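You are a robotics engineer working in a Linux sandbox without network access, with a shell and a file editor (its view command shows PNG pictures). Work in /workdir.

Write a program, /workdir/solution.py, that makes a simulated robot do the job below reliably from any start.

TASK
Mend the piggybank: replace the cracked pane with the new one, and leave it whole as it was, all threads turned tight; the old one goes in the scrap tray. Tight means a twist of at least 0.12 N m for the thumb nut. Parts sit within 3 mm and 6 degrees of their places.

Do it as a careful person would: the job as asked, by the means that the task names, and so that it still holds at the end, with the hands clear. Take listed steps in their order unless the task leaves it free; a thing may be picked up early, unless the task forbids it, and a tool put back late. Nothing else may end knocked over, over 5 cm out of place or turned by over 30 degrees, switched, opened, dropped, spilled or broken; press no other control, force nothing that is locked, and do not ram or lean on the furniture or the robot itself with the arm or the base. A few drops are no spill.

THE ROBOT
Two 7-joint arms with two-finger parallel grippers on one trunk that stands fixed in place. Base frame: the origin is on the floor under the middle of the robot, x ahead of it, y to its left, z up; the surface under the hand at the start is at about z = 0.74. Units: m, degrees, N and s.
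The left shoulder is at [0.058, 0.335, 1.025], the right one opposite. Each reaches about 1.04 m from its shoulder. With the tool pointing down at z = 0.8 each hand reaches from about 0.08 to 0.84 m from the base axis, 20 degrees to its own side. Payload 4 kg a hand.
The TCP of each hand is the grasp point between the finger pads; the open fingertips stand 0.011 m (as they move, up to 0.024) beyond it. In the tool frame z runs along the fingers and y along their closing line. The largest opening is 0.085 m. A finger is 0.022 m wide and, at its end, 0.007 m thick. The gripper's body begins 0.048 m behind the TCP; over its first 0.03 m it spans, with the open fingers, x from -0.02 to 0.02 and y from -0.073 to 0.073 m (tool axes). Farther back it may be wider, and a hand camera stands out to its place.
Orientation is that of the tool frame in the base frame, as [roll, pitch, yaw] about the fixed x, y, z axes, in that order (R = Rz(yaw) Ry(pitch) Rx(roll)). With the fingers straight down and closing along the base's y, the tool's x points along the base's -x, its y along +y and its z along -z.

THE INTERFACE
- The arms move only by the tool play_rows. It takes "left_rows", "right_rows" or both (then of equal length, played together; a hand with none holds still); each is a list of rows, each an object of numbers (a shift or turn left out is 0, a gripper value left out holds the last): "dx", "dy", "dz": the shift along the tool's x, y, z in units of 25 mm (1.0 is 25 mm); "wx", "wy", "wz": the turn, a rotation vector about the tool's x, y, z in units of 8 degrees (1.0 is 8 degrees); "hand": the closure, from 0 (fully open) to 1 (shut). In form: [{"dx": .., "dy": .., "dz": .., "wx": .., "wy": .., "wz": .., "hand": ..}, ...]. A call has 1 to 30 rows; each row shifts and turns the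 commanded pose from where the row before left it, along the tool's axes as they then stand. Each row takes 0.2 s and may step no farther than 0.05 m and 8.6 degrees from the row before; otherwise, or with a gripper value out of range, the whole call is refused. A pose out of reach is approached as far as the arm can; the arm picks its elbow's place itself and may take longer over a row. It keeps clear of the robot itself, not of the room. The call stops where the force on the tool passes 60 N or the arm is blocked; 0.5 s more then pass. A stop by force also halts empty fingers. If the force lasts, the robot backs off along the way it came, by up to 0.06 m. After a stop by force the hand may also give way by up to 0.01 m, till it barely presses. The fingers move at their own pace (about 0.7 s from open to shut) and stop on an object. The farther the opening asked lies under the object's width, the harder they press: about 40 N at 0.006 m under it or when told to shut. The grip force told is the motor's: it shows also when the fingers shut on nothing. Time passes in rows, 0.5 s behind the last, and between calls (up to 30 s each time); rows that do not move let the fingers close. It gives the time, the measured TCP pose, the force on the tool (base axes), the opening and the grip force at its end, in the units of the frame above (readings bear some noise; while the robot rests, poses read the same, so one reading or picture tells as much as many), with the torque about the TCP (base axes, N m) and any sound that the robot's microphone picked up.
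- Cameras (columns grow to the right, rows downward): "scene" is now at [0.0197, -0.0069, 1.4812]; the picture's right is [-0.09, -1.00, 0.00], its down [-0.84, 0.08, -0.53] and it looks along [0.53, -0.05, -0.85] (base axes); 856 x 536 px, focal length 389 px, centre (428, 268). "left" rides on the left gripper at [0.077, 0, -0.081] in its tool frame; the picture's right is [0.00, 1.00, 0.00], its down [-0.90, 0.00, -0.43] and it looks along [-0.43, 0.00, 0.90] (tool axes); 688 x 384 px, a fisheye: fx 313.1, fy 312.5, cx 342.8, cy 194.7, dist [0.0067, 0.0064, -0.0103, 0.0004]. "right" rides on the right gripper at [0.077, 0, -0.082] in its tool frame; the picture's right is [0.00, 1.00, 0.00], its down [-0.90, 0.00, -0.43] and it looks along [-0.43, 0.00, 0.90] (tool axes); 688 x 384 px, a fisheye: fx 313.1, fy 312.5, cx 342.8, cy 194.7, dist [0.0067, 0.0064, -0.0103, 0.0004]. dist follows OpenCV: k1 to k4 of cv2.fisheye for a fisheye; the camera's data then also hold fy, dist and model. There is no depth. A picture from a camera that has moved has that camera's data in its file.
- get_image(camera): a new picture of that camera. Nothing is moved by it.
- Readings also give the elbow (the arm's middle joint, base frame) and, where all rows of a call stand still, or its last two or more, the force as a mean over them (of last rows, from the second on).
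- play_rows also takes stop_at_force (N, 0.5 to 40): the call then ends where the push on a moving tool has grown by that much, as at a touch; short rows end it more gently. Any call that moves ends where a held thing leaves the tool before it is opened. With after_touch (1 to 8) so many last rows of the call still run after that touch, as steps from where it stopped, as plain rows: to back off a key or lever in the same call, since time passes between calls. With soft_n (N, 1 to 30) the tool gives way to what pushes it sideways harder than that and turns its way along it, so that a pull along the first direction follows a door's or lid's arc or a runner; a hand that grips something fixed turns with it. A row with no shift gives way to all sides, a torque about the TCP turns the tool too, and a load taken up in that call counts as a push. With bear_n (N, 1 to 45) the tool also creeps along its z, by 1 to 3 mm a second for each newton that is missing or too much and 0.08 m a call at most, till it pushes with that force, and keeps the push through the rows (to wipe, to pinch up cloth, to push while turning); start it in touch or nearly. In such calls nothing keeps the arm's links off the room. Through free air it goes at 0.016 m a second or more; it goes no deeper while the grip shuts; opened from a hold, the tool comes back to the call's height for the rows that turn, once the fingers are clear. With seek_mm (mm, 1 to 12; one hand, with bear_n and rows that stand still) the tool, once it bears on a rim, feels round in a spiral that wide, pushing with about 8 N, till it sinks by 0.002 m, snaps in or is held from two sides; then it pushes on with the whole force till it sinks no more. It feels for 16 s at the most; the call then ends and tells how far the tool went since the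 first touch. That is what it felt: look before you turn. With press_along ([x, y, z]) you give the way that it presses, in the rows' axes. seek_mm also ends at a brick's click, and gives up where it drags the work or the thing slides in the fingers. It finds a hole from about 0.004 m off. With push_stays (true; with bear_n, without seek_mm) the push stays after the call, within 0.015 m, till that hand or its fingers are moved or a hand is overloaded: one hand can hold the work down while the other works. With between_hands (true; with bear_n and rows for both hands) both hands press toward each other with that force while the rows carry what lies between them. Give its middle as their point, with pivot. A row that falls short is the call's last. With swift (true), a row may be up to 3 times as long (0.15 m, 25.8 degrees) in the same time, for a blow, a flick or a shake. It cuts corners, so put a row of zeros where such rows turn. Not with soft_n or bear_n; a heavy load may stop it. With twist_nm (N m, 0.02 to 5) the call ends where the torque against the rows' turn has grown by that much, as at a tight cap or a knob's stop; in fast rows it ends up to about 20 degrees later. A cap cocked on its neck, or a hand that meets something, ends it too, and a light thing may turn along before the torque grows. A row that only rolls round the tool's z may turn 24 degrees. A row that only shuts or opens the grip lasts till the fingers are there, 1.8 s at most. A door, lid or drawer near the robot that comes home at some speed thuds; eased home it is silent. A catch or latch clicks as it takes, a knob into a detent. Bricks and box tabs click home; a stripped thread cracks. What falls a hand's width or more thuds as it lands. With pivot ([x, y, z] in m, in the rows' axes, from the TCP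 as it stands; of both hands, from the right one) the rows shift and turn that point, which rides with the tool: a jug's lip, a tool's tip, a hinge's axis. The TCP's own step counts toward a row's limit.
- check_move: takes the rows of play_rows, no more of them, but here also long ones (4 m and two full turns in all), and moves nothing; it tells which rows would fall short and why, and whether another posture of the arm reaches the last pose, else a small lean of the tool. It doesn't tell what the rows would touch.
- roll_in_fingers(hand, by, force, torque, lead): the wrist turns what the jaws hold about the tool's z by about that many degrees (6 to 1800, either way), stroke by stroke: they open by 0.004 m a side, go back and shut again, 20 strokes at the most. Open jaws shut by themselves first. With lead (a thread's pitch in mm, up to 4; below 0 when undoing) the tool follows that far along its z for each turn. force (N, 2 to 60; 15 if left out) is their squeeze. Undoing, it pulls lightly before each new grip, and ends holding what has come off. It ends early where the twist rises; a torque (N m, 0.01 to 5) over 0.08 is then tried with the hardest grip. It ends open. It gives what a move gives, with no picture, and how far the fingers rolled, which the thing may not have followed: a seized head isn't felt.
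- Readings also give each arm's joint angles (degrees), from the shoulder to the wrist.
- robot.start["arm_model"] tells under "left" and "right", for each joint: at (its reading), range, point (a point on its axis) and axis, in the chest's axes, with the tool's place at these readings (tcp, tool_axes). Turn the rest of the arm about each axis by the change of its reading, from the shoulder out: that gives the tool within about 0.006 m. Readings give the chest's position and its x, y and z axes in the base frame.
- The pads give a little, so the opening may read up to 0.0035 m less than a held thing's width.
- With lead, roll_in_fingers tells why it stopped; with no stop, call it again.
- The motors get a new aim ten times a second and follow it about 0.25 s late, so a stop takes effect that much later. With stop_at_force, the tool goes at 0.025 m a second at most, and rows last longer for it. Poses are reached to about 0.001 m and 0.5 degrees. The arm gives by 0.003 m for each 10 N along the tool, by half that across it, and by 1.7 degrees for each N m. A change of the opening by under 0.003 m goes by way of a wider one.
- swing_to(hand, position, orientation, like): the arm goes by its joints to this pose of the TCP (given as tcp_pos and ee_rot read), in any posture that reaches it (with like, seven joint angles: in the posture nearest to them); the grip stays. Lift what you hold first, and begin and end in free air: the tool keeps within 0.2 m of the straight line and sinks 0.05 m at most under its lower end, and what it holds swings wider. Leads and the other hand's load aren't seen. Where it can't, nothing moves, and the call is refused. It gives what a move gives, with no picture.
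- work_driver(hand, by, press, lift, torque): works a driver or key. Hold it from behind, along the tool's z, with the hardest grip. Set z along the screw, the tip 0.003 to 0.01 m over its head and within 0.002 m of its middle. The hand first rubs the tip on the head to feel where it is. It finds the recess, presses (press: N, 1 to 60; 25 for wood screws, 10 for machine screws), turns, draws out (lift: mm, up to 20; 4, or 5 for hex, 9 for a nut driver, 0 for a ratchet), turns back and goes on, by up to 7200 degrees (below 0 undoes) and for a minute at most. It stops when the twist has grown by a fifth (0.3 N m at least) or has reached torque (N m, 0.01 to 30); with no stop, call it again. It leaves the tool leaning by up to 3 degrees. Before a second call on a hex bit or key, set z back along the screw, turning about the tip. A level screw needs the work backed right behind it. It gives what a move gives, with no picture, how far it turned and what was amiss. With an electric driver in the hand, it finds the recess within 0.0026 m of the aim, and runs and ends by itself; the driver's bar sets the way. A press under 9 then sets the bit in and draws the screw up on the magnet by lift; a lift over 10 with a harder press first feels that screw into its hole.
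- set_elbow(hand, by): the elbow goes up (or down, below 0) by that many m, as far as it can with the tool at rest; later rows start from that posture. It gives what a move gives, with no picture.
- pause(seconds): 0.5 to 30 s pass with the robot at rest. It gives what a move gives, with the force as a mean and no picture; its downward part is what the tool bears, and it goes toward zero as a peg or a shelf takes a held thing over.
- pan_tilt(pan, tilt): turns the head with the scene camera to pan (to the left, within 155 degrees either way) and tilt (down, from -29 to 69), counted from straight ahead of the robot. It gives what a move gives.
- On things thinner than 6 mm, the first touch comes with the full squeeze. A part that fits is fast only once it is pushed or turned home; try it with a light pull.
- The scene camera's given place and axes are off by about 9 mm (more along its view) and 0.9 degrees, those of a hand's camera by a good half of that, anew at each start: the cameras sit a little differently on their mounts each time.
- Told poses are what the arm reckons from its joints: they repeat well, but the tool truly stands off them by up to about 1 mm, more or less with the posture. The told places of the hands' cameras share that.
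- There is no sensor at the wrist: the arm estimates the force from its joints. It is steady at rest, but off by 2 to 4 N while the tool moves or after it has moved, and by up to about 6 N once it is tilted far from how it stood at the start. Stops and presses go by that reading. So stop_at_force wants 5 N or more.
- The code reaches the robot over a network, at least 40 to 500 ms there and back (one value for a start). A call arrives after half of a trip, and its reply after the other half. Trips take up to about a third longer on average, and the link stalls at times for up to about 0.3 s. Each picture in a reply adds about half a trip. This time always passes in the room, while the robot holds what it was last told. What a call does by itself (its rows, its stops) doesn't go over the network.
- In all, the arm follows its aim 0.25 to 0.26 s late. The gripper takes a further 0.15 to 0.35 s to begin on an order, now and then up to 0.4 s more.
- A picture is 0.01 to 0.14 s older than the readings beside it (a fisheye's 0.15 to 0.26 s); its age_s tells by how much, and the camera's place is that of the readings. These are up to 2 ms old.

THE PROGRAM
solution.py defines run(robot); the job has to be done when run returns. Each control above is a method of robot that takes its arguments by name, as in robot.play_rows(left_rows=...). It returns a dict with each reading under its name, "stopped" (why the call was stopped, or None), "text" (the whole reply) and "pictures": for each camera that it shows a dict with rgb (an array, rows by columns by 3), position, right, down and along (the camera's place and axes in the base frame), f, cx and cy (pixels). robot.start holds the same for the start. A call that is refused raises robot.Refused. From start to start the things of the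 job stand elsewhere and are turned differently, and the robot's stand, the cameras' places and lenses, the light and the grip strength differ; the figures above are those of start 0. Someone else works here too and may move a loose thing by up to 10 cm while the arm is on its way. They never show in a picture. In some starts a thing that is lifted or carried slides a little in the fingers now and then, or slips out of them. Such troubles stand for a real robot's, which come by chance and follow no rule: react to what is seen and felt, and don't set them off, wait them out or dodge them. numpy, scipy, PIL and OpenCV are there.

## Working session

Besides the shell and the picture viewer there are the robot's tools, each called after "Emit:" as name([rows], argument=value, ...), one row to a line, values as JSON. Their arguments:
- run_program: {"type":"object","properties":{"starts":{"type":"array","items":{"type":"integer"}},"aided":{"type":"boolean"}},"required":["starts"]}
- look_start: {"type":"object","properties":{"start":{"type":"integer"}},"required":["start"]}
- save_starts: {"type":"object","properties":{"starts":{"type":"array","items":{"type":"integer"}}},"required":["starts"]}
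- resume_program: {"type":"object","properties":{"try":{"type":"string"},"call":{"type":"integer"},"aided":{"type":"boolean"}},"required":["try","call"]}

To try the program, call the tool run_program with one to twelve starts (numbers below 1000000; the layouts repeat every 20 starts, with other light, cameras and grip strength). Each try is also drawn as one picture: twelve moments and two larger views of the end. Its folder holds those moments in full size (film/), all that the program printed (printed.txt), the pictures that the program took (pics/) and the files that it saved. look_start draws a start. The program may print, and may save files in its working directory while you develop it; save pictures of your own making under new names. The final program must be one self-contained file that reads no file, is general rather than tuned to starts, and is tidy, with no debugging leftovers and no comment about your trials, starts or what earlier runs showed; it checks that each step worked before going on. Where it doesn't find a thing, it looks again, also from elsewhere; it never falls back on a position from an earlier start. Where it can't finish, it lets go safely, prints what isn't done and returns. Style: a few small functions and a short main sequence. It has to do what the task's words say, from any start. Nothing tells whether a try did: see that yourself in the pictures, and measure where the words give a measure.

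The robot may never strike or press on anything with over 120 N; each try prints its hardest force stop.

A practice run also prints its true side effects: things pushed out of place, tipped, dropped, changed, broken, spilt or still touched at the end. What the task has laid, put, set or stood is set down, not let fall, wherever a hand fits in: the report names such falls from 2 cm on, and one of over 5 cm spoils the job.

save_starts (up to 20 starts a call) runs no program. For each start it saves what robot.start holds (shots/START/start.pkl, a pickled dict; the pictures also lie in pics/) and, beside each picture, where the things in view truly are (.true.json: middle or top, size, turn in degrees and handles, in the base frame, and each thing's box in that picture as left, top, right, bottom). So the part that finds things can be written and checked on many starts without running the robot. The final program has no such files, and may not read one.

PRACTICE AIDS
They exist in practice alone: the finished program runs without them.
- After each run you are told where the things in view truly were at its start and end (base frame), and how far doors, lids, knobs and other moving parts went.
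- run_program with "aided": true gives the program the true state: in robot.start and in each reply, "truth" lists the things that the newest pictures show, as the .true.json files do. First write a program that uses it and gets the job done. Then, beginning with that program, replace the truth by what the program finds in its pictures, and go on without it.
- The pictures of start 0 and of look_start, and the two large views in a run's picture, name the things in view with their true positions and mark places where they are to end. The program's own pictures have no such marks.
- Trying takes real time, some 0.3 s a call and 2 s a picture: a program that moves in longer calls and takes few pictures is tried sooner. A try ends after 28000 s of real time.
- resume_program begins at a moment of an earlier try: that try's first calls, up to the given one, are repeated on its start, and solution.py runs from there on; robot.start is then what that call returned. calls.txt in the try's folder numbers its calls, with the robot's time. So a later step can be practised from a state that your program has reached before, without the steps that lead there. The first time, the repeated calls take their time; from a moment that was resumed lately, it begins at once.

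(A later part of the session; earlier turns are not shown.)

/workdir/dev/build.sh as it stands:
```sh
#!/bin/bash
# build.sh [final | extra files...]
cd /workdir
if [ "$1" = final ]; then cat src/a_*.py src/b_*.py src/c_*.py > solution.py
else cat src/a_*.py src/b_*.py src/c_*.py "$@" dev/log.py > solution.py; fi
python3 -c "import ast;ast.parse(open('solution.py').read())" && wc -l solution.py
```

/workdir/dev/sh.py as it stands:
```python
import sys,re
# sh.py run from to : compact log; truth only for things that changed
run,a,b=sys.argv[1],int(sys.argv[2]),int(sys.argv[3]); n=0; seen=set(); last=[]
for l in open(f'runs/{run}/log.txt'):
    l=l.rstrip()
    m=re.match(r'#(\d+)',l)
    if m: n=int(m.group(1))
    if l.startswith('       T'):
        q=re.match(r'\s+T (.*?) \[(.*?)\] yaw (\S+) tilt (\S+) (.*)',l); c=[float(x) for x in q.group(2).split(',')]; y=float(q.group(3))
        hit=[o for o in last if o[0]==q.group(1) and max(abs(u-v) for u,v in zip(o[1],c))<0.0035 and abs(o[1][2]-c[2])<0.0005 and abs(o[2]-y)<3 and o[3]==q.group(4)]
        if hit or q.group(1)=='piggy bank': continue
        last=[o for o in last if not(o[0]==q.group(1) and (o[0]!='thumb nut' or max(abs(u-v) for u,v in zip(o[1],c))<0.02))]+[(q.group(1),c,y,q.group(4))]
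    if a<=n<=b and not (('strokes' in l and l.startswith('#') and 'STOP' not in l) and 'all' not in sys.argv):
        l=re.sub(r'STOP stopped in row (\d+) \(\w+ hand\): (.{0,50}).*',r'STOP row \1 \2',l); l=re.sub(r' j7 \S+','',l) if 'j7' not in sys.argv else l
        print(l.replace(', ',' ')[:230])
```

```bash
cd /workdir; python3 dev/sh.py 011_start1 135 200
```

```text
#135 attempt.scrap_pane.cracked_knob.hover.move   t=569.6 r [0.5994 -0.0491 0.8492] [-179.9 0.1 179.8] F [-0.3 0.7 -0.7] Tz -0.08 gap 0.0363 0.0
#136 attempt.scrap_pane.cracked_knob.look PIC 026 right
    > find [0.6001 -0.0493 0.7850] KNOB 0.0040 => [0.5996 -0.0492 0.7850] score 0.71
#137 attempt.scrap_pane.pick.hover.move   t=571.2 r [0.5994 -0.0494 0.8495] [180.0 0.2 179.8] F [-0.1 0.6 -0.8] Tz -0.07 gap 0.0363 0.0
#138 attempt.scrap_pane.pick.grasp.feel  {'stop_at_force': 6} t=573.3 r [0.5988 -0.0493 0.8185] [-179.9 0.1 -179.7] F [0.1 1.2 1.3] Tz 0.02 gap 0.0363 0.0
#139 attempt.scrap_pane.pick.grasp   t=574.7 r [0.5989 -0.0494 0.8181] [-179.9 0.1 -179.7] F [0.33 0.84 0.85] Tz 0.05 gap 0.0208 42.2
#140 attempt.scrap_pane.lift.move   t=576.9 r [0.5994 -0.0502 0.8346] [-179.9 0.1 -179.7] F [1.0 1.6 -2.3] Tz -0.11 gap 0.0208 42.5
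#141 attempt.scrap_pane.lower.hover.lift.move   t=578.0 r [0.599 -0.049 0.8503] [180.0 0.1 -179.7] F [-0.3 0.6 -1.5] Tz 0.02 gap 0.008 1.7
#142 attempt.scrap_pane.lower.hover.move   t=579.0 r [0.5989 -0.0529 0.8497] [-179.8 0.2 -179.9] F [0.4 -1.7 -0.7] Tz 0.12 gap 0.0 34.6 STOP row 2 the held thing left the tool; the commanded pose i
!! FAILED attempt.scrap_pane.lower.hover.move.read a part has slipped out of the right hand
#143 attempt.let_go pause {'seconds': 0.5} t=580.3 r [0.5975 -0.051 0.8501] [-179.9 0.1 -179.7] F [-0.03 -0.71 -0.46] Tz -0.12 gap 0.0 34.7
#144 attempt.let_go pause {'seconds': 0.5} t=581.6 r [0.5975 -0.051 0.85] [-179.9 0.1 -179.7] F [-0.23 -0.95 -0.53] Tz -0.13 gap 0.0 34.9
#145 attempt.let_go.release   t=583.1 r [0.5975 -0.051 0.85] [-179.9 0.1 -179.7] F [-0.14 -1.33 -0.31] Tz -0.15 gap 0.0359 0.1
#146 attempt.scrap_pane.sightings.views.rest.move   t=584.5 r [0.5924 -0.0627 0.9054] [180.0 0.1 -179.7] F [-0.3 0.5 -0.8] Tz 0.0 gap 0.0359 0.1
#147 attempt.scrap_pane.sightings.views.rest.move   t=587.8 r [0.4202 -0.4202 1.0501] [180.0 -0.1 179.9] F [-0.4 1.0 -1.2] Tz -0.04 gap 0.0359 0.0
#148 attempt.scrap_pane.sightings.views pan_tilt {'pan': 0 'tilt': 58} t=589.1 r [0.4204 -0.4199 1.05] [180.0 -0.1 179.9] F [-0.1 1.2 -0.5] Tz -0.02 gap 0.0359 0.0
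#149 attempt.scrap_pane.sightings.views PIC 027 scene
    > trays => ([0.4530 -0.2930])
#150 attempt.scrap_pane.tray_below.hover.move   t=591.9 r [0.4534 -0.2926 0.9397] [179.9 0.1 -179.9] F [-0.1 0.4 -0.1] Tz 0.02 gap 0.0848 0.0
#151 attempt.scrap_pane.tray_below.look PIC 028 right
    > trays => ([0.4480 -0.2860])
#152 attempt.scrap_pane.cracked_knob.hover.move   t=595.6 r [0.5997 -0.0492 0.8498] [180.0 0.0 180.0] F [-1.4 -0.7 -1.5] Tz 0.0 gap 0.0363 0.0
#153 attempt.scrap_pane.cracked_knob.look PIC 029 right
    > find [0.6001 -0.0493 0.7850] KNOB 0.0040 => [0.5995 -0.0489 0.7850] score 0.71
#154 attempt.scrap_pane.pick.hover.move   t=597.2 r [0.5997 -0.0495 0.8501] [180.0 0.0 180.0] F [-0.6 -0.3 -0.6] Tz 0.0 gap 0.0363 0.0
#155 attempt.scrap_pane.pick.grasp.feel  {'stop_at_force': 6} t=599.3 r [0.6 -0.0488 0.818] [180.0 0.0 180.0] F [-0.8 0.9 1.0] Tz 0.09 gap 0.0363 0.1
#156 attempt.scrap_pane.pick.grasp   t=600.9 r [0.6001 -0.0489 0.8183] [180.0 0.0 180.0] F [-0.93 0.3 0.8] Tz 0.01 gap 0.0208 43.2
#157 attempt.scrap_pane.lift.move   t=603.0 r [0.5997 -0.0491 0.8347] [180.0 0.0 180.0] F [0.1 -1.0 -1.2] Tz -0.17 gap 0.0208 43.0
#158 attempt.scrap_pane.lower.hover.lift.move   t=604.2 r [0.5998 -0.0485 0.8509] [180.0 0.0 180.0] F [-0.9 -0.6 -0.9] Tz 0.13 gap 0.0208 42.9
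#159 attempt.scrap_pane.lower.hover.move   t=607.2 r [0.4477 -0.286 0.8497] [180.0 0.0 180.0] F [-0.3 0.0 -1.7] Tz -0.01 gap 0.0208 42.5
#160 attempt.scrap_pane.lower.hover.move   t=608.5 r [0.4484 -0.2862 0.8116] [180.0 0.0 180.0] F [-0.4 -0.2 -0.1] Tz 0.13 gap 0.0208 42.1
#161 attempt.scrap_pane.lower.feel  {'stop_at_force': 6} t=613.5 r [0.4479 -0.286 0.7773] [180.0 0.0 180.0] F [0.1 -0.4 0.6] Tz 0.18 gap 0.0208 42.7 STOP row 21 the force on the tool changed by as much as was as
#162 attempt.scrap_pane.release   t=614.9 r [0.4479 -0.2861 0.7773] [180.0 0.0 180.0] F [0.1 -0.62 0.88] Tz 0.15 gap 0.0363 0.0
#163 attempt.scrap_pane.tray_below.hover.move   t=617.1 r [0.4479 -0.2863 0.9399] [180.0 0.2 180.0] F [-0.8 1.6 -1.7] Tz 0.01 gap 0.0853 0.1
#164 attempt.scrap_pane.tray_below.look PIC 030 right
       T cracked pane [0.447 -0.286 0.756] yaw -90.0 tilt 0 [0.744 0.768]
    > trays => ([0.4480 -0.2860])
    > find [0.4480 -0.2860 0.7440] KNOB 0.0200 => [0.4468 -0.2854 0.7440] score 0.71
#165 attempt.fit_pane.sightings.views.rest.move   t=619.8 r [0.4202 -0.4208 1.0496] [180.0 0.1 180.0] F [-0.1 0.8 -0.9] Tz -0.11 gap 0.0853 0.1
#166 attempt.fit_pane.sightings.views pan_tilt {'pan': 0 'tilt': 58} t=621.0 r [0.4203 -0.4206 1.0495] [180.0 0.1 180.0] F [0.3 0.4 -1.1] Tz -0.05 gap 0.0853 0.1
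#167 attempt.fit_pane.sightings.views PIC 031 scene
    > knobs => ([0.4116 0.3149])
#168 attempt.fit_pane.flat_pane.hover.move   t=623.7 l [0.4122 0.3144 0.9295] [179.9 0.0 179.8] F [-2.1 1.7 -0.9] Tz 0.1 gap 0.0853 0.1
#169 attempt.fit_pane.flat_pane.look PIC 032 left
    > knobs => ([0.4203 0.3138])
#170 attempt.fit_pane.flat_pane.hover.move   t=625.7 l [0.4204 0.3135 0.8506] [179.9 0.0 179.8] F [-1.0 1.0 -0.5] Tz 0.14 gap 0.0853 0.0
#171 attempt.fit_pane.flat_pane.look PIC 033 left
    > knobs => ([0.4207 0.3140])
#172 attempt.fit_pane.flat_pane.hover.move   t=627.3 l [0.4204 0.3139 0.8297] [179.8 0.0 179.8] F [-0.4 0.8 0.5] Tz 0.13 gap 0.0853 0.0
#173 attempt.fit_pane.flat_pane.look PIC 034 left
    > knobs => ([0.4212 0.3139])
    > find [0.4212 0.3139 0.7400] KNOB 0.0100 => [0.4192 0.3139 0.7400] score 0.91
    > search_ring [0.4192 0.3139 0.7400] HOLE 0.0030 => Ring(0.4198 0.3139 31.00)
    > find [0.4661 0.3417 0.7400] HOLE 0.0050 => [0.4664 0.3417 0.7400] score 0.75
    > find [0.3920 0.3601 0.7400] HOLE 0.0050 => [0.3916 0.3608 0.7400] score 0.62
    > find [0.3735 0.2860 0.7400] HOLE 0.0050 => [0.3729 0.2857 0.7400] score 0.69
    > find [0.4476 0.2676 0.7400] HOLE 0.0050 => [0.4481 0.2670 0.7400] score 0.78
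    > find_ring Ring(0.4198 0.3139 31.00) 0.7400 HOLE 3 => Ring(0.4197 0.3138 30.99)
#174 attempt.fit_pane.pick.hover.move   t=631.0 l [0.4201 0.3138 0.8499] [-179.9 0.0 -103.8] F [-0.9 3.4 -0.4] Tz 0.09 gap 0.0363 0.1
#175 attempt.fit_pane.pick.grasp.feel  {'stop_at_force': 6} t=635.0 l [0.4193 0.313 0.7728] [-179.9 0.0 -103.9] F [-1.8 2.5 0.2] Tz 0.25 gap 0.0363 0.1
#176 attempt.fit_pane.pick.grasp   t=636.5 l [0.4193 0.313 0.7733] [-179.9 0.0 -103.9] F [-2.16 1.85 -0.11] Tz 0.22 gap 0.0208 42.7
#177 attempt.fit_pane.hover.lift.move   t=638.3 l [0.4193 0.3139 0.8505] [-179.9 0.0 -103.9] F [-2.0 -0.4 0.1] Tz -0.11 gap 0.0208 42.7
#178 attempt.fit_pane.hover.move   t=642.0 l [0.6003 -0.0508 0.8508] [-179.7 0.2 -179.8] F [-1.2 0.5 0.9] Tz 0.03 gap 0.0204 42.8
#179 attempt.fit_pane.look PIC 035 left
       T new pane [0.602 -0.05 0.828] yaw -4.0 tilt 1 [0.815 0.84]
    > find [0.5621 -0.0127 0.8175] HOLE 0.0050 => [0.5657 -0.0109 0.8175] score 0.69
    > find [0.5622 -0.0890 0.8175] HOLE 0.0050 => [0.5606 -0.0864 0.8175] score 0.68
    > find_ring Ring(0.6003 -0.0508 45.10) 0.8175 HOLE 2 (1 2) => Ring(0.6013 -0.0512 41.11)
    > find [0.5617 -0.0126 0.7850] STUD 0.0050 => [0.5613 -0.0126 0.7850] score 0.68
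    > find [0.5618 -0.0890 0.7850] STUD 0.0050 => [0.5621 -0.0891 0.7850] score 0.74
    > find_ring Ring(0.5999 -0.0508 45.10) 0.7850 STUD 2 (1 2) => Ring(0.5999 -0.0504 45.61)
#180 attempt.fit_pane.seat.move   t=643.8 l [0.5993 -0.0493 0.8356] [179.8 -0.1 -175.3] F [-0.6 -0.8 0.6] Tz 0.18 gap 0.0204 42.7
#181 attempt.fit_pane.seat.feel  {'stop_at_force': 6} t=646.8 l [0.5992 -0.0499 0.8206] [179.8 0.0 -175.3] F [-1.2 2.4 0.9] Tz 0.2 gap 0.0204 43.3 STOP row 11 the force on the tool changed by as much as was as
#182 attempt.fit_pane.release   t=648.2 l [0.5992 -0.0499 0.8205] [179.8 0.0 -175.3] F [-0.5 2.14 1.07] Tz 0.15 gap 0.0363 0.1
#183 attempt.fit_pane.lift.move   t=649.6 l [0.5994 -0.0489 0.8501] [-179.7 -0.1 -175.3] F [-2.4 0.7 0.9] Tz 0.01 gap 0.0363 0.2
#184 attempt.fit_pane.look PIC 036 left
       T new pane [0.6 -0.049 0.797] yaw 0.0 tilt 0 [0.785 0.809]
    > find [0.5999 -0.0504 0.7850] KNOB 0.0030 => [0.6005 -0.0501 0.7850] score 0.91
#185 attempt.fit_nut.hand_for.rest.move   t=651.3 l [0.5941 -0.0349 0.9051] [-179.6 -0.1 -175.3] F [-1.2 1.6 1.6] Tz 0.12 gap 0.0363 0.0
#186 attempt.fit_nut.hand_for.rest.move   t=654.9 l [0.4207 0.4206 1.0499] [-179.9 0.0 -179.9] F [-1.1 2.0 0.1] Tz 0.17 gap 0.0363 0.1
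#187 attempt.fit_nut.hover.move   t=659.2 r [0.4512 0.0169 0.8496] [180.0 0.0 179.9] F [-1.2 -1.0 -0.3] Tz 0.1 gap 0.0363 0.0
#188 attempt.fit_nut.look PIC 037 right
    > find [0.4515 0.0162 0.7400] NUT 0.0080 => [0.4513 0.0166 0.7400] score 0.91
    > find [0.4513 0.0166 0.7400] BORE 0.0050 => None score 0.20
#189 attempt.fit_nut.pick.hover.move   t=660.8 r [0.4511 0.0169 0.8495] [180.0 0.0 179.9] F [-1.6 -1.3 -0.5] Tz 0.18 gap 0.0363 0.1
#190 attempt.fit_nut.pick.grasp.feel  {'stop_at_force': 6} t=665.0 r [0.4511 0.0165 0.7676] [180.0 0.0 179.9] F [0.9 0.4 -0.3] Tz 0.05 gap 0.0363 0.0
#191 attempt.fit_nut.pick.grasp   t=666.5 r [0.4513 0.0163 0.7678] [180.0 0.0 179.9] F [0.17 0.35 -0.87] Tz 0.18 gap 0.0 31.8
!! FAILED attempt.fit_nut.pick.grasp.take.require the fingers have not got hold of the part
#192 attempt.let_go pause {'seconds': 0.5} t=667.8 r [0.4513 0.0163 0.7678] [180.0 0.0 179.9] F [0.32 0.65 -1.25] Tz 0.16 gap 0.0 31.6
#193 attempt.let_go pause {'seconds': 0.5} t=669.1 r [0.4513 0.0163 0.7678] [180.0 0.0 179.9] F [0.45 0.82 -1.34] Tz 0.13 gap 0.0 31.9
#194 attempt.let_go.release   t=670.6 r [0.4513 0.0162 0.7677] [180.0 0.0 179.9] F [0.57 0.61 -1.31] Tz 0.1 gap 0.0359 0.1
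#195 attempt.let_go.lift.move   t=672.6 r [0.4508 0.0167 0.8497] [180.0 0.0 179.9] F [-0.4 1.4 -0.7] Tz -0.09 gap 0.0359 0.0
#196 attempt.gather_nuts.retrieve_nut.sightings.views.look_down.hover.move   t=674.3 r [0.4196 -0.0509 0.9398] [179.9 0.4 -180.0] F [-0.7 0.7 -0.8] Tz -0.14 gap 0.0853 0.0
#197 attempt.gather_nuts.retrieve_nut.sightings.views.look_down.look PIC 038 right
       T thumb nut [0.443 0.087 0.747] yaw -112.0 tilt 0 [0.74 0.755]
    > nuts => ([0.4402 0.0827] [0.4420 -0.0510] [0.6833 -0.1333])
#198 attempt.gather_nuts.retrieve_nut.hand_for.rest.move   t=677.8 r [0.4201 -0.42 1.0497] [179.9 -0.1 -179.8] F [-0.1 1.0 -0.5] Tz -0.13 gap 0.0853 0.1
#199 attempt.gather_nuts.retrieve_nut.locate.hover.move   t=681.1 l [0.4192 0.1227 0.8685] [179.8 -0.3 -179.9] F [-1.2 1.9 0.5] Tz 0.06 gap 0.0853 0.2
#200 attempt.gather_nuts.retrieve_nut.locate.look PIC 039 left
```

```bash
cd /workdir; python3 dev/seats.py 011_start1 011_start7 011_start13 011_start19
```

```text
== 011_start1
#181 fit_pane l grip 33.3 feet 2.3
#231 fit_nut r grip 28.0 (-1.3 0.7 s0.76) (-0.9 0.7 s0.82) feet 2.8 2.1 5.5 2.2 2.1 FAILED
#285 fit_nut r grip 28.5 (-3.1 0.4 s0.60) (0.7 -0.6 s0.81) feet 8.5 8.5 8.6 8.5 8.6 FAILED
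#334 fit_nut r grip 28.6 (0.3 0.5 s0.84) (0.9 -0.1 s0.84) feet -0.1 rolled 236.0
#357 fit_nut r grip 28.3 (0.1 1.1 s0.83) (1.1 0.1 s0.82) feet -0.1 rolled 222.0
#380 fit_nut r grip 28.2 (0.4 0.8 s0.82) (1.4 1.8 s0.83) feet 0.0 rolled 211.0
#436 fit_nut r grip 27.2 (-0.6 0.3 s0.83) (0.1 -0.5 s0.82) feet 0.0 rolled 186.0
== 011_start7
#164 fit_pane l grip 33.6 feet 0.0
#179 fit_nut r grip 28.0 (0.2 -0.6 s0.83) (1.0 -1.2 s0.87) feet -0.1 rolled 211.0
#202 fit_nut r grip 28.4 (0.4 0.1 s0.85) (1.0 0.0 s0.87) feet -0.1 rolled 212.0
#225 fit_nut r grip 27.1 (-0.4 -0.4 s0.78) (1.6 0.4 s0.86) feet 3.4 1.9 5.0 5.1 5.0 FAILED
#288 fit_nut r grip 26.8 (0.5 -0.6 s0.83) (1.1 -1.3 s0.86) feet -0.1 rolled 212.0
#311 fit_nut r grip 27.0 (0.3 -0.5 s0.84) (0.1 -1.3 s0.88) feet 0.0 rolled 211.0
== 011_start13
#193 fit_pane l grip 33.3 feet 0.1
#206 fit_nut l grip 26.6 (-2.4 0.6 s0.82) (0.3 2.4 s0.87) feet -0.2 rolled 201.0
#231 fit_nut r grip 27.1 (-0.4 0.2 s0.83) (1.9 -0.2 s0.81) feet 0.0 rolled 211.0
#338 fit_nut r grip 28.2 (0.4 0.1 s0.83) (0.1 0.8 s0.80) feet 0.0 rolled 211.0
#363 fit_nut l grip 26.8 (-0.8 0.4 s0.82) (-0.7 1.0 s0.85) feet -0.1 rolled 199.0
== 011_start19
#181 fit_pane l grip 33.2 feet 0.0
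#196 fit_nut r grip 27.2 (-1.0 1.5 s0.83) (-0.6 0.8 s0.86) feet -0.2 rolled 211.0
#219 fit_nut r grip 27.3 (0.8 1.9 s0.82) (0.0 0.3 s0.88) feet -0.1 rolled 211.0
#293 fit_nut r grip 27.1 (-0.3 2.0 s0.79) (-0.8 -0.6 s0.88) feet 1.7 1.7 5.0 3.9 5.1 FAILED
#347 fit_nut r grip 28.3 (-0.3 1.2 s0.82) (-1.0 -0.8 s0.87) feet 0.0 rolled 211.0
#370 fit_nut r grip 28.7 (1.4 1.7 s0.83) (-0.2 -1.1 s0.88) feet -0.1 rolled 210.0
```

```bash
cd /workdir; python3 dev/sh.py 011_start13 240 300 | cut -c1-200; ls runs/011_start13 runs/011_start13/film
```

```text
#243 attempt.fit_nut.tighten.roll roll_in_fingers {'force': 40 'by': 720 'lead': 0.8 'torque': 0.25} t=919.0 r [0.5124 -0.0372 0.8164] [-179.9 0.0 27.4] F [-0.14 1.84 -1.36] Tz -0.2 gap 0.0287 0.0 STO
       | fingers rolled: 211.0
       | strokes: 3
       | stopped: the twist at the wrist rose to the torque asked for
#244 attempt.fit_nut.lift.move   t=920.3 r [0.512 -0.0365 0.8504] [-179.9 0.0 27.4] F [-0.4 0.5 -1.9] Tz -0.23 gap 0.0287 0.0
#245 attempt.fit_nut.hover.move   t=925.4 r [0.3515 -0.0284 0.8499] [179.9 0.1 -179.8] F [-0.6 0.8 -1.7] Tz -0.18 gap 0.0356 0.0
#246 attempt.fit_nut.look PIC 044 right
       T thumb nut [0.512 -0.037 0.796] yaw 5.0 tilt 0 [0.789 0.804]
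    > find [0.3518 -0.0279 0.7400] NUT 0.0080 => [0.3519 -0.0282 0.7400] score 0.90
    > find [0.3519 -0.0282 0.7400] BORE 0.0050 => None score 0.19
#247 attempt.fit_nut.pick.hover.move   t=926.8 r [0.3516 -0.0284 0.8498] [180.0 0.0 -179.8] F [-0.3 0.9 -1.9] Tz -0.13 gap 0.0356 0.1
#248 attempt.fit_nut.pick.grasp.feel  {'stop_at_force': 6} t=930.9 r [0.3522 -0.0283 0.7686] [180.0 0.0 -179.8] F [0.0 2.7 -0.9] Tz -0.08 gap 0.0356 0.1
#249 attempt.fit_nut.pick.grasp   t=932.5 r [0.3523 -0.0282 0.7685] [180.0 0.0 -179.8] F [-0.01 2.65 -0.92] Tz -0.08 gap 0.0185 40.5
#250 attempt.fit_nut.hover.lift.move   t=934.4 r [0.3524 -0.0282 0.8508] [180.0 0.0 -179.8] F [-0.3 2.0 -1.2] Tz -0.16 gap 0.0056 1.6
!! FAILED attempt.fit_nut.hover.lift.move.read a part has slipped out of the right hand
#251 attempt.let_go pause {'seconds': 0.5} t=935.6 r [0.3523 -0.0283 0.8504] [180.0 0.0 -179.8] F [-0.56 1.83 -0.78] Tz -0.1 gap 0.0 32.8
#252 attempt.let_go.release   t=936.5 l [0.4199 0.4197 1.0505] [180.0 0.0 -179.8] F [1.61 -0.06 0.98] Tz 0.02 gap 0.0356 0.0 STOP row 1 the held thing left the tool; the commanded pose i
#253 attempt.let_go pause {'seconds': 0.5} t=937.6 r [0.3523 -0.0283 0.8504] [180.0 0.0 -179.8] F [-0.87 1.43 -1.04] Tz -0.09 gap 0.0 32.9
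#254 attempt.let_go.release   t=939.2 r [0.3523 -0.0283 0.8504] [180.0 0.0 -179.8] F [-0.94 1.43 -1.19] Tz -0.1 gap 0.036 0.0
#255 attempt.gather_nuts.retrieve_nut.sightings.views.look_down.hand_for.rest.move   t=940.5 r [0.3539 -0.0396 0.9053] [179.9 0.1 -179.8] F [-0.6 2.1 -1.2] Tz -0.13 gap 0.036 0.1
#256 attempt.gather_nuts.retrieve_nut.sightings.views.look_down.hand_for.rest.move   t=943.6 r [0.4196 -0.4209 1.0503] [179.8 0.0 -179.8] F [-1.9 1.1 -1.9] Tz -0.07 gap 0.036 0.1
#257 attempt.gather_nuts.retrieve_nut.sightings.views.look_down.hover.move   t=947.5 l [0.3693 -0.0005 0.939] [179.8 -0.1 -179.8] F [0.1 0.1 1.5] Tz -0.01 gap 0.0851 0.0
#258 attempt.gather_nuts.retrieve_nut.sightings.views.look_down.look PIC 045 left
       T thumb nut [0.351 0.051 0.747] yaw 113.0 tilt 180 [0.74 0.755]
    > nuts => ([0.3900 0.0000] [0.5498 -0.0443] [0.6380 0.0451])
#259 attempt.gather_nuts.retrieve_nut.sightings.views.look_down.hover.move   t=950.2 l [0.5495 -0.0 0.9395] [179.9 -0.1 -179.8] F [0.5 -0.7 2.3] Tz -0.02 gap 0.0851 0.1
#260 attempt.gather_nuts.retrieve_nut.sightings.views.look_down.look PIC 046 left
    > nuts => ([0.5188 -0.0444] [0.6084 0.0464] [0.7414 -0.1036] [0.7560 -0.0550] [0.8266 -0.1332] [0.8412 0.1138])
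#261 attempt.gather_nuts.retrieve_nut.hand_for.rest.move   t=953.8 l [0.4203 0.4201 1.0498] [-179.9 -0.1 -179.9] F [1.1 -0.7 1.7] Tz 0.03 gap 0.0851 0.1
#262 attempt.gather_nuts.retrieve_nut.locate.hover.move   t=958.3 r [0.7215 -0.0637 0.8694] [-180.0 -0.1 -179.8] F [0.0 0.2 -0.9] Tz -0.14 gap 0.0851 0.1
#263 attempt.gather_nuts.retrieve_nut.locate.look PIC 047 right
#264 attempt.gather_nuts.retrieve_nut.locate.hover.move   t=960.3 r [0.7217 -0.1444 0.8703] [180.0 0.0 179.8] F [-1.2 1.6 -1.1] Tz -0.09 gap 0.0851 0.0
#265 attempt.gather_nuts.retrieve_nut.locate.look PIC 048 right
    > find_anyhow (View View) [0.7414 -0.1036] (NUT part0 part15 part30 part45 part60) 0.0400 ([0.5509 0.0003 0.7850] [0.4531 -0.2507 0.7440] [0.3908 0.0005 0.7400] [0.5879 0.0380 0.7890] [0.5112 -0.0
#266 attempt.gather_nuts.retrieve_nut.sightings.views.rest.move   t=968.1 r [0.713 -0.1529 0.9054] [180.0 0.0 179.7] F [-1.2 2.7 -1.5] Tz -0.25 gap 0.0851 0.0
#267 attempt.gather_nuts.retrieve_nut.sightings.views.rest.move   t=971.3 r [0.4202 -0.4198 1.0508] [180.0 0.1 179.8] F [1.7 1.2 -2.3] Tz -0.23 gap 0.0851 0.0
#268 attempt.gather_nuts.retrieve_nut.sightings.views pan_tilt {'pan': 0 'tilt': 58} t=972.5 r [0.4204 -0.4199 1.0503] [-180.0 0.0 -179.7] F [0.7 0.5 -1.8] Tz -0.18 gap 0.0851 0.1
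#269 attempt.gather_nuts.retrieve_nut.sightings.views PIC 049 scene
    > nuts => ([0.3232 0.0331] [0.3613 -0.0160] [0.5115 -0.0564] [0.5885 0.0224] [0.7070 -0.1140] [0.7709 -0.1271])
#270 attempt.gather_nuts.retrieve_nut.locate.hover.move   t=977.2 r [0.3401 0.024 0.8687] [-179.9 0.0 -179.7] F [0.0 0.5 -0.8] Tz -0.09 gap 0.0851 0.1
#271 attempt.gather_nuts.retrieve_nut.locate.look PIC 050 right
#272 attempt.gather_nuts.retrieve_nut.locate.hover.move   t=979.0 r [0.3406 -0.0575 0.87] [179.9 0.2 179.8] F [-1.7 2.2 -0.6] Tz -0.13 gap 0.0851 0.1
#273 attempt.gather_nuts.retrieve_nut.locate.look PIC 051 right
    > find_anyhow (View View) [0.3613 -0.0160] (NUT part0 part15 part30 part45 part60) 0.0400 ([0.5509 0.0003 0.7850] [0.4531 -0.2507 0.7440] [0.3908 0.0005 0.7400] [0.5879 0.0380 0.7890] [0.5112 -0.0
#274 attempt.gather_nuts.retrieve_nut.hand_for.rest.move   t=987.3 r [0.3427 -0.0674 0.905] [179.9 0.2 179.9] F [1.1 0.3 -1.1] Tz -0.3 gap 0.0851 0.0
#275 attempt.gather_nuts.retrieve_nut.hand_for.rest.move   t=990.2 r [0.4203 -0.42 1.0505] [-179.8 -0.1 179.9] F [-1.2 1.0 -3.2] Tz -0.08 gap 0.0851 0.0
#276 attempt.gather_nuts.retrieve_nut.locate.hover.move   t=993.9 l [0.3023 0.073 0.8688] [180.0 -0.2 -179.9] F [1.0 -0.5 2.7] Tz 0.04 gap 0.0851 0.1
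#277 attempt.gather_nuts.retrieve_nut.locate.look PIC 052 left
#278 attempt.gather_nuts.retrieve_nut.locate.hover.move   t=995.7 l [0.3027 -0.0071 0.8699] [179.9 0.1 -180.0] F [1.4 1.0 0.5] Tz 0.04 gap 0.0851 0.0
#279 attempt.gather_nuts.retrieve_nut.locate.look PIC 053 left
    > find_anyhow (View View) [0.3232 0.0331] (NUT part0 part15 part30 part45 part60) 0.0400 ([0.5509 0.0003 0.7850] [0.4531 -0.2507 0.7440] [0.3908 0.0005 0.7400] [0.5879 0.0380 0.7890] [0.5112 -0.03
#280 attempt.gather_nuts.retrieve_nut.bare_place.hover.move   t=1004.1 l [0.3588 -0.0006 0.9201] [180.0 0.1 -180.0] F [0.4 -0.2 0.4] Tz 0.05 gap 0.0851 0.1
#281 attempt.gather_nuts.retrieve_nut.bare_place.look PIC 054 left
    > bare_place left [0.3295 0.0000] 0.0600 0.9200 => [0.3220 -0.0140]
#282 attempt.gather_nuts.retrieve_nut.pick.hover.move   t=1006.1 l [0.3491 0.0501 0.8503] [-179.9 0.0 165.7] F [1.1 -0.1 1.6] Tz 0.05 gap 0.0363 0.0
#283 attempt.gather_nuts.retrieve_nut.pick.grasp.feel  {'stop_at_force': 6} t=1010.2 l [0.3495 0.0503 0.7664] [-179.9 0.0 165.7] F [1.2 0.3 3.2] Tz 0.03 gap 0.0363 0.0
#284 attempt.gather_nuts.retrieve_nut.pick.grasp   t=1011.5 l [0.3492 0.0503 0.7664] [-179.9 0.0 165.7] F [1.25 0.26 3.23] Tz 0.05 gap 0.0195 41.3
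#285 attempt.gather_nuts.retrieve_nut.lower.hover.lift.move   t=1013.4 l [0.349 0.0507 0.8499] [-179.9 0.0 165.7] F [1.6 0.1 1.1] Tz -0.05 gap 0.0195 40.7
#286 attempt.gather_nuts.retrieve_nut.lower.hover.move   t=1017.1 l [0.3217 -0.0144 0.8496] [-180.0 0.2 -90.1] F [0.9 0.7 -0.1] Tz 0.09 gap 0.0195 40.2
#287 attempt.gather_nuts.retrieve_nut.lower.hover.move   t=1018.4 l [0.3216 -0.0138 0.8021] [180.0 0.2 -90.2] F [2.1 -0.6 1.5] Tz 0.06 gap 0.0195 40.1
#288 attempt.gather_nuts.retrieve_nut.lower.feel  {'stop_at_force': 6} t=1023.3 l [0.3222 -0.0146 0.7666] [180.0 0.2 -90.2] F [1.2 0.0 4.0] Tz -0.01 gap 0.0195 40.8 STOP row 21 the force on the tool c
#289 attempt.gather_nuts.retrieve_nut.release   t=1024.6 l [0.3223 -0.0146 0.7666] [180.0 0.2 -90.2] F [1.14 -0.1 3.63] Tz 0.01 gap 0.0363 0.1
#290 attempt.gather_nuts.retrieve_nut.locate.hover.lift.move   t=1026.5 l [0.3216 -0.0134 0.8501] [-179.8 0.0 -90.1] F [1.0 -0.7 -0.2] Tz 0.0 gap 0.0363 0.0
#291 attempt.gather_nuts.retrieve_nut.locate.hover.move   t=1029.8 l [0.3019 0.0264 0.87] [-179.7 0.2 -179.5] F [2.4 -1.5 0.9] Tz -0.04 gap 0.0848 0.0
#292 attempt.gather_nuts.retrieve_nut.locate.look PIC 055 left
       T thumb nut [0.322 -0.013 0.747] yaw -144.0 tilt 180 [0.74 0.755]
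#293 attempt.gather_nuts.retrieve_nut.locate.hover.move   t=1031.6 l [0.3015 -0.0539 0.8698] [179.8 -0.3 -179.9] F [1.4 0.0 2.0] Tz -0.03 gap 0.0848 0.1
#294 attempt.gather_nuts.retrieve_nut.locate.look PIC 056 left
    > find_anyhow (View View) [0.3220 -0.0140] (NUT part0 part15 part30 part45 part60) 0.0300 ([0.5509 0.0003 0.7850] [0.4531 -0.2507 0.7440] [0.3908 0.0005 0.7400] [0.5879 0.0380 0.7890] [0.5112 -0.0
#295 attempt.gather_nuts.retrieve_nut.note_parked.hover.move   t=1038.8 l [0.321 -0.0133 0.8505] [180.0 0.0 179.9] F [1.7 -0.6 2.0] Tz -0.02 gap 0.036 0.0
#296 attempt.gather_nuts.retrieve_nut.note_parked.look PIC 057 left
    > find [0.3208 -0.0134 0.7400] NUT 0.0080 => [0.3208 -0.0128 0.7400] score 0.91
    > find [0.3208 -0.0128 0.7400] BORE 0.0050 => [0.3217 -0.0129 0.7400] score 0.93
#297 attempt.gather_nuts.retrieve_nut.tip_over.hover.move   t=1042.7 l [0.3213 -0.0133 0.8502] [179.9 -0.1 -90.1] F [1.4 0.8 -0.1] Tz 0.02 gap 0.036 0.1
#298 attempt.gather_nuts.retrieve_nut.tip_over.move   t=1044.6 l [0.3207 -0.0243 0.8082] [-179.7 30.1 -90.0] F [2.0 -0.6 1.7] Tz 0.23 gap 0.036 0.0
#299 attempt.gather_nuts.retrieve_nut.tip_over.grasp.feel  {'stop_at_force': 6} t=1047.1 l [0.3204 -0.0234 0.7671] [-179.8 30.0 -89.9] F [0.8 -1.2 4.3] Tz 0.15 gap 0.036 0.0
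#300 attempt.gather_nuts.retrieve_nut.tip_over.grasp   t=1048.6 l [0.3215 -0.0234 0.7677] [-179.8 30.0 -89.9] F [0.31 -1.27 4.0] Tz 0.1 gap 0.0195 41.1
runs/011_start13:
calls.txt
film
film.png
log.txt
pics
printed.txt
solution.py

runs/011_start13/film:
00_0s.png
01_32s.png
02_90s.png
03_136s.png
04_209s.png
05_300s.png
06_489s.png
07_664s.png
08_831s.png
09_973s.png
10_1203s.png
11_1384s.png
```

```bash
cd /workdir; head -c 1500 runs/011_start13/calls.txt; echo; ls runs/011_start13/pics | head; nproc; free -g
```

```text
1 2.5 s play_rows
2 5.3 s swing_to
3 7.3 s play_rows
4 9.4 s swing_to
5 10.7 s pan_tilt
6 10.9 s get_image
7 14.2 s play_rows
8 14.4 s get_image
9 16.3 s play_rows
10 16.5 s get_image
11 19.1 s play_rows
12 19.4 s get_image
13 22.0 s play_rows
14 22.2 s get_image
15 24.8 s play_rows
16 25.0 s get_image
17 26.9 s play_rows
18 31.8 s play_rows
19 35.0 s play_rows
20 35.3 s get_image
21 37.1 s play_rows
22 37.3 s get_image
23 39.9 s play_rows
24 40.1 s get_image
25 42.7 s play_rows
26 42.9 s get_image
27 45.7 s play_rows
28 45.9 s get_image
29 47.9 s play_rows
30 48.1 s get_image
31 49.4 s play_rows
32 51.5 s play_rows
33 59.4 s play_rows
34 67.0 s play_rows
35 74.5 s play_rows
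36 82.0 s play_rows
37 90.0 s play_rows
38 97.9 s play_rows
39 105.5 s play_rows
40 113.1 s play_rows
41 120.9 s play_rows
42 128.4 s play_rows
43 135.9 s play_rows
44 146.5 s roll_in_fingers
45 147.8 s play_rows
46 150.6 s play_rows
47 150.8 s get_image
48 152.3 s play_rows
49 153.6 s play_rows
50 158.4 s play_rows
51 159.7 s play_rows
52 161.3 s play_rows
53 161.5 s get_image
54 167.1 s play_rows
55 167.3 s get_image
56 168.5 s play_rows
57 170.6 s play_rows
58 178.2 s play_rows
59 185.8 s play_rows
60 193.6 s play_rows
61 201.4 s play_rows
62 209.1 s play_rows
63 216.5 s play_rows
64 224.1 s play_rows
65 231.9 s play_rows
66 239.7 s play_rows
67 247.4 s play_rows
68 255.3 s play_rows
69 265.5 s roll_in_fingers
70 266.8 s play_rows
71 268.9 s play_rows
72 269.1 s get_image
73 270.9 s play_rows
74 272.2 
000_left.json
000_left.png
000_right.json
000_right.png
000_scene.json
000_scene.png
008_scene.json
008_scene.png
010_left.json
010_left.png
2
               total        used        free      shared  buff/cache   available
Mem:               3           0           3           0           0           3
Swap:              0           0           0
```

View /workdir/runs/011_start19/film.png

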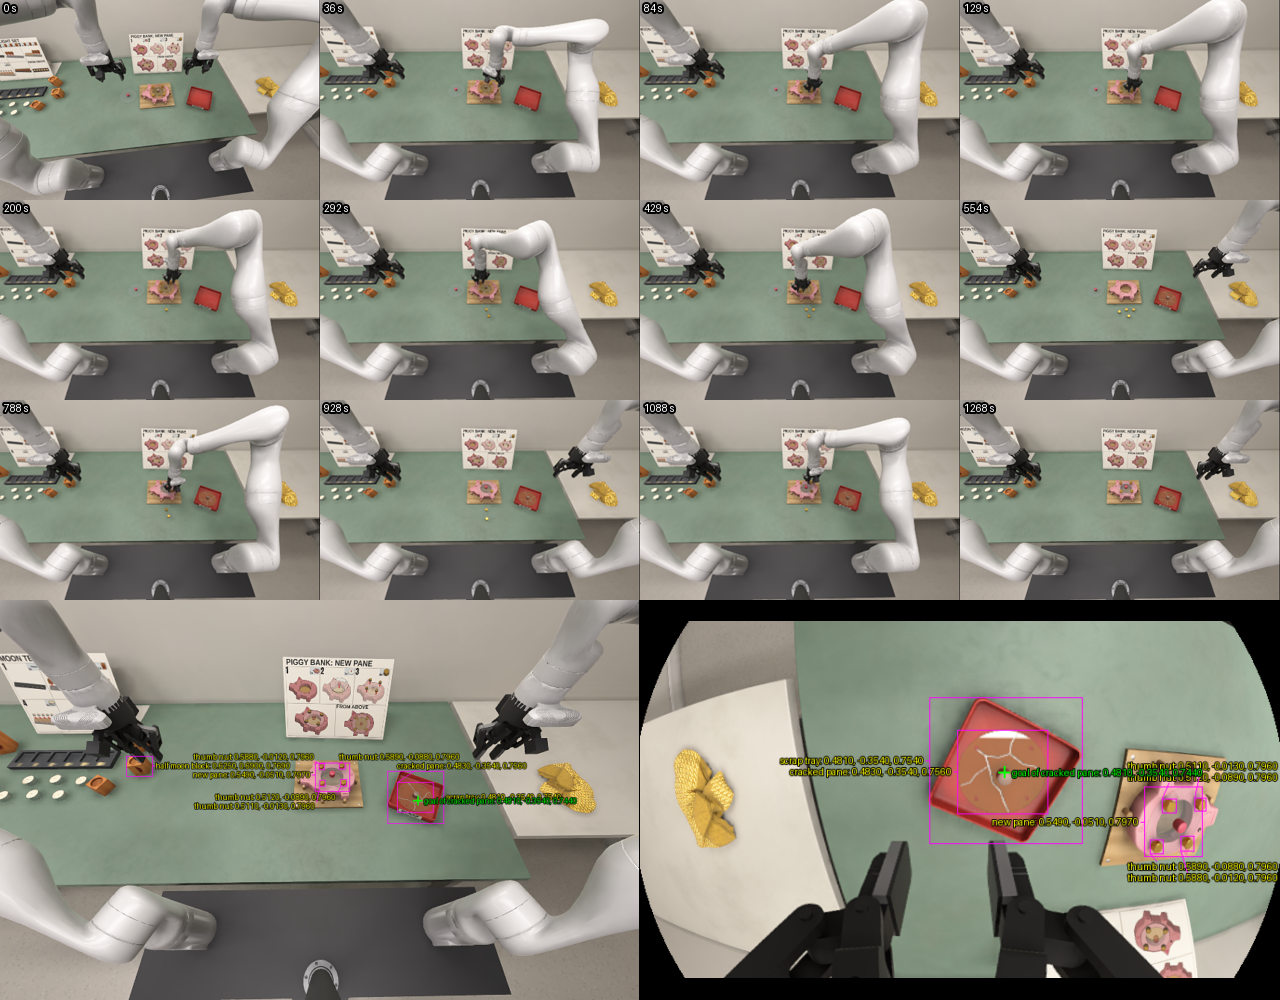

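```bash
cd /workdir; dev/build.sh
```

```text
887 solution.py
```

Emit:
run_program(starts=[22,23,25,26,28,29,30,31])

```text
start 22: the program ran to its end; ended at 1116 s after 273 calls; force stops 0; side effects: none; picture: runs/012_start22/film.png
truly, at the start (base frame, m): new pane middle [0.524, 0.25, 0.752], turned -42.0 degrees; thumb nut middle [0.588, -0.038, 0.796], turned -90.0 degrees; thumb nut middle [0.588, 0.038, 0.796], turned -90.0 degrees; thumb nut middle [0.512, 0.038, 0.796], turned -90.0 degrees; thumb nut middle [0.512, -0.038, 0.796], turned -90.0 degrees; cracked pane middle [0.55, 0.0, 0.797], turned -90.0 degrees; pig scrap top [0.448, -0.291, 0.744], turned -104.0 degrees; scrap tray middle [0.448, -0.291, 0.754], turned -104.0 degrees; piggy bank middle [0.552, 0.015, 0.773], turned -90.0 degrees; leaflet middle [0.794, 0.047, 0.873], turned -78.0 degrees
truly, at the end (base frame, m): new pane middle [0.551, 0.0, 0.797], turned -90.0 degrees; thumb nut middle [0.589, -0.039, 0.796], turned -130.0 degrees; thumb nut middle [0.512, -0.039, 0.796], turned 98.0 degrees; thumb nut middle [0.589, 0.037, 0.796], turned -117.0 degrees; thumb nut middle [0.512, 0.037, 0.796], turned 17.0 degrees; cracked pane middle [0.449, -0.291, 0.756], turned -89.0 degrees; pig scrap top [0.448, -0.291, 0.744], turned -104.0 degrees; scrap tray middle [0.448, -0.291, 0.754], turned -104.0 degrees
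The piggy bank is mended.

start 23: the program ran to its end; ended at 1276 s after 339 calls; force stops 0; side effects: none; picture: runs/012_start23/film.png
truly, at the start (base frame, m): new pane middle [0.577, 0.275, 0.752], turned -85.0 degrees; thumb nut middle [0.638, -0.038, 0.796], turned -90.0 degrees; thumb nut middle [0.638, 0.038, 0.796], turned -90.0 degrees; thumb nut middle [0.562, 0.038, 0.796], turned -90.0 degrees; thumb nut middle [0.562, -0.038, 0.796], turned -90.0 degrees; cracked pane middle [0.6, 0.0, 0.797], turned -90.0 degrees; pig scrap top [0.604, -0.195, 0.744], turned -89.0 degrees; scrap tray middle [0.604, -0.195, 0.754], turned -89.0 degrees; piggy bank middle [0.602, 0.015, 0.773], turned -90.0 degrees
truly, at the end (base frame, m): new pane middle [0.6, 0.0, 0.797], turned -89.0 degrees; thumb nut middle [0.639, -0.038, 0.796], turned 54.0 degrees; thumb nut middle [0.563, -0.039, 0.796], turned 26.0 degrees; thumb nut middle [0.638, 0.038, 0.796], turned -114.0 degrees; thumb nut middle [0.561, 0.037, 0.796], turned 24.0 degrees; cracked pane middle [0.606, -0.194, 0.756], turned -89.0 degrees; pig scrap top [0.604, -0.195, 0.744], turned -89.0 degrees; scrap tray middle [0.604, -0.195, 0.754], turned -89.0 degrees
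fit_nut: a part does not go down over the studs
The piggy bank is mended.

start 25: the program ran to its end; ended at 1124 s after 268 calls; force stops 0; side effects: none; picture: runs/012_start25/film.png
truly, at the start (base frame, m): new pane middle [0.516, 0.111, 0.752], turned -105.0 degrees; thumb nut middle [0.638, -0.138, 0.796], turned -90.0 degrees; thumb nut middle [0.638, -0.062, 0.796], turned -90.0 degrees; thumb nut middle [0.562, -0.062, 0.796], turned -90.0 degrees; thumb nut middle [0.562, -0.138, 0.796], turned -90.0 degrees; cracked pane middle [0.6, -0.1, 0.797], turned -90.0 degrees; pig scrap top [0.58, -0.449, 0.744], turned -86.0 degrees; scrap tray middle [0.58, -0.449, 0.754], turned -86.0 degrees; piggy bank middle [0.602, -0.085, 0.773], turned -90.0 degrees
truly, at the end (base frame, m): new pane middle [0.599, -0.101, 0.797], turned 179.0 degrees; thumb nut middle [0.637, -0.139, 0.796], turned 50.0 degrees; thumb nut middle [0.561, -0.139, 0.796], turned 52.0 degrees; thumb nut middle [0.638, -0.063, 0.796], turned -129.0 degrees; thumb nut middle [0.562, -0.062, 0.796], turned -131.0 degrees; cracked pane middle [0.583, -0.451, 0.756], turned -89.0 degrees; pig scrap top [0.58, -0.449, 0.744], turned -86.0 degrees; scrap tray middle [0.58, -0.449, 0.754], turned -86.0 degrees; half moon block middle [0.675, 0.64, 0.769], turned -81.0 degrees
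The piggy bank is mended.

start 26: the program ran to its end; ended at 1070 s after 266 calls; force stops 0; side effects: none; picture: runs/012_start26/film.png
truly, at the start (base frame, m): new pane middle [0.452, 0.272, 0.752], turned -42.0 degrees; thumb nut middle [0.588, -0.088, 0.796], turned -90.0 degrees; thumb nut middle [0.588, -0.012, 0.796], turned -90.0 degrees; thumb nut middle [0.512, -0.012, 0.796], turned -90.0 degrees; thumb nut middle [0.512, -0.088, 0.796], turned -90.0 degrees; cracked pane middle [0.55, -0.05, 0.797], turned -90.0 degrees; pig scrap top [0.456, -0.337, 0.744], turned -89.0 degrees; piggy bank middle [0.552, -0.035, 0.773], turned -90.0 degrees; scrap tray middle [0.456, -0.337, 0.754], turned -89.0 degrees; leaflet middle [0.891, -0.013, 0.873], turned -86.0 degrees
truly, at the end (base frame, m): new pane middle [0.55, -0.049, 0.797], turned -90.0 degrees; thumb nut middle [0.589, -0.087, 0.796], turned -130.0 degrees; thumb nut middle [0.513, -0.088, 0.796], turned -123.0 degrees; thumb nut middle [0.588, -0.01, 0.796], turned -127.0 degrees; thumb nut middle [0.512, -0.011, 0.796], turned -129.0 degrees; cracked pane middle [0.457, -0.336, 0.756], turned -90.0 degrees; pig scrap top [0.456, -0.337, 0.744], turned -89.0 degrees; scrap tray middle [0.456, -0.337, 0.754], turned -89.0 degrees; half moon block middle [0.625, 0.69, 0.769], turned -81.0 degrees
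The piggy bank is mended.

start 28: the program ran to its end; ended at 1229 s after 297 calls; force stops 0; side effects: none; picture: runs/012_start28/film.png
truly, at the start (base frame, m): new pane middle [0.571, 0.286, 0.752], turned 0.0 degrees; thumb nut middle [0.638, 0.012, 0.796], turned -90.0 degrees; thumb nut middle [0.638, 0.088, 0.796], turned -90.0 degrees; thumb nut middle [0.562, 0.088, 0.796], turned -90.0 degrees; thumb nut middle [0.562, 0.012, 0.796], turned -90.0 degrees; cracked pane middle [0.6, 0.05, 0.797], turned -90.0 degrees; pig scrap top [0.585, -0.245, 0.744], turned -80.0 degrees; scrap tray middle [0.585, -0.245, 0.754], turned -80.0 degrees; piggy bank middle [0.602, 0.065, 0.773], turned -90.0 degrees
truly, at the end (base frame, m): new pane middle [0.599, 0.049, 0.797], turned -91.0 degrees; thumb nut middle [0.637, 0.01, 0.796], turned 63.0 degrees; thumb nut middle [0.561, 0.012, 0.796], turned -116.0 degrees; thumb nut middle [0.638, 0.087, 0.796], turned -117.0 degrees; thumb nut middle [0.562, 0.088, 0.796], turned -123.0 degrees; cracked pane middle [0.585, -0.246, 0.756], turned -89.0 degrees; pig scrap top [0.585, -0.245, 0.744], turned -80.0 degrees; scrap tray middle [0.585, -0.245, 0.754], turned -80.0 degrees
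take_off_nut: a part has slipped out of the left hand
fit_pane: a part has slipped out of the left hand
The piggy bank is mended.

start 29: the program ran to its end; ended at 1242 s after 324 calls; force stops 0; side effects: none; picture: runs/012_start29/film.png
truly, at the start (base frame, m): new pane middle [0.471, 0.284, 0.752], turned 83.0 degrees; thumb nut middle [0.638, 0.012, 0.796], turned -90.0 degrees; thumb nut middle [0.638, 0.088, 0.796], turned -90.0 degrees; thumb nut middle [0.562, 0.088, 0.796], turned -90.0 degrees; thumb nut middle [0.562, 0.012, 0.796], turned -90.0 degrees; cracked pane middle [0.6, 0.05, 0.797], turned -90.0 degrees; pig scrap top [0.537, -0.24, 0.744], turned -55.0 degrees; piggy bank middle [0.602, 0.065, 0.773], turned -90.0 degrees; scrap tray middle [0.537, -0.24, 0.754], turned -55.0 degrees; leaflet middle [0.885, 0.152, 0.873], turned -79.0 degrees
truly, at the end (base frame, m): new pane middle [0.6, 0.051, 0.797], turned -1.0 degrees; thumb nut middle [0.637, 0.012, 0.796], turned -115.0 degrees; thumb nut middle [0.561, 0.013, 0.796], turned -113.0 degrees; thumb nut middle [0.638, 0.089, 0.796], turned -17.0 degrees; thumb nut middle [0.562, 0.09, 0.796], turned -116.0 degrees; cracked pane middle [0.536, -0.242, 0.756], turned -89.0 degrees; pig scrap top [0.537, -0.24, 0.744], turned -55.0 degrees; scrap tray middle [0.537, -0.24, 0.754], turned -55.0 degrees
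fit_nut: a part does not go down over the studs
The piggy bank is mended.

start 30: the program ran to its end; ended at 1340 s after 380 calls; force stops 0; side effects: none; picture: runs/012_start30/film.png
truly, at the start (base frame, m): new pane middle [0.532, 0.187, 0.752], turned 108.0 degrees; thumb nut middle [0.638, -0.088, 0.796], turned -90.0 degrees; thumb nut middle [0.638, -0.012, 0.796], turned -90.0 degrees; thumb nut middle [0.562, -0.012, 0.796], turned -90.0 degrees; thumb nut middle [0.562, -0.088, 0.796], turned -90.0 degrees; cracked pane middle [0.6, -0.05, 0.797], turned -90.0 degrees; pig scrap top [0.62, -0.348, 0.744], turned -91.0 degrees; scrap tray middle [0.62, -0.348, 0.754], turned -91.0 degrees; piggy bank middle [0.602, -0.035, 0.773], turned -90.0 degrees; leaflet middle [0.822, 0.076, 0.873], turned -85.0 degrees
truly, at the end (base frame, m): new pane middle [0.601, -0.051, 0.797], turned 91.0 degrees; thumb nut middle [0.639, -0.089, 0.796], turned 51.0 degrees; thumb nut middle [0.563, -0.09, 0.796], turned 0.0 degrees; thumb nut middle [0.639, -0.013, 0.796], turned -83.0 degrees; thumb nut middle [0.563, -0.013, 0.796], turned -131.0 degrees; cracked pane middle [0.62, -0.35, 0.756], turned -89.0 degrees; pig scrap top [0.62, -0.348, 0.744], turned -91.0 degrees; scrap tray middle [0.62, -0.348, 0.754], turned -91.0 degrees
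fit_nut: a part has slipped out of the right hand
fit_nut: a nut is no longer where it was stood
The piggy bank is mended.

start 31: the program ran to its end; ended at 1169 s after 290 calls; force stops 0; side effects: none; picture: runs/012_start31/film.png
truly, at the start (base frame, m): new pane middle [0.521, 0.271, 0.752], turned 137.0 degrees; thumb nut middle [0.638, -0.038, 0.796], turned -90.0 degrees; thumb nut middle [0.638, 0.038, 0.796], turned -90.0 degrees; thumb nut middle [0.562, 0.038, 0.796], turned -90.0 degrees; thumb nut middle [0.562, -0.038, 0.796], turned -90.0 degrees; cracked pane middle [0.6, 0.0, 0.797], turned -90.0 degrees; pig scrap top [0.524, -0.286, 0.744], turned -87.0 degrees; scrap tray middle [0.524, -0.286, 0.754], turned -87.0 degrees; piggy bank middle [0.602, 0.015, 0.773], turned -90.0 degrees
truly, at the end (base frame, m): new pane middle [0.599, 0.002, 0.797], turned 89.0 degrees; thumb nut middle [0.638, -0.037, 0.796], turned 50.0 degrees; thumb nut middle [0.561, -0.037, 0.796], turned 97.0 degrees; thumb nut middle [0.638, 0.039, 0.796], turned -114.0 degrees; thumb nut middle [0.562, 0.039, 0.796], turned 23.0 degrees; cracked pane middle [0.524, -0.287, 0.756], turned -90.0 degrees; pig scrap top [0.524, -0.286, 0.744], turned -87.0 degrees; scrap tray middle [0.524, -0.286, 0.754], turned -87.0 degrees
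fit_pane: the fingers have not got hold of the part
The piggy bank is mended.
```

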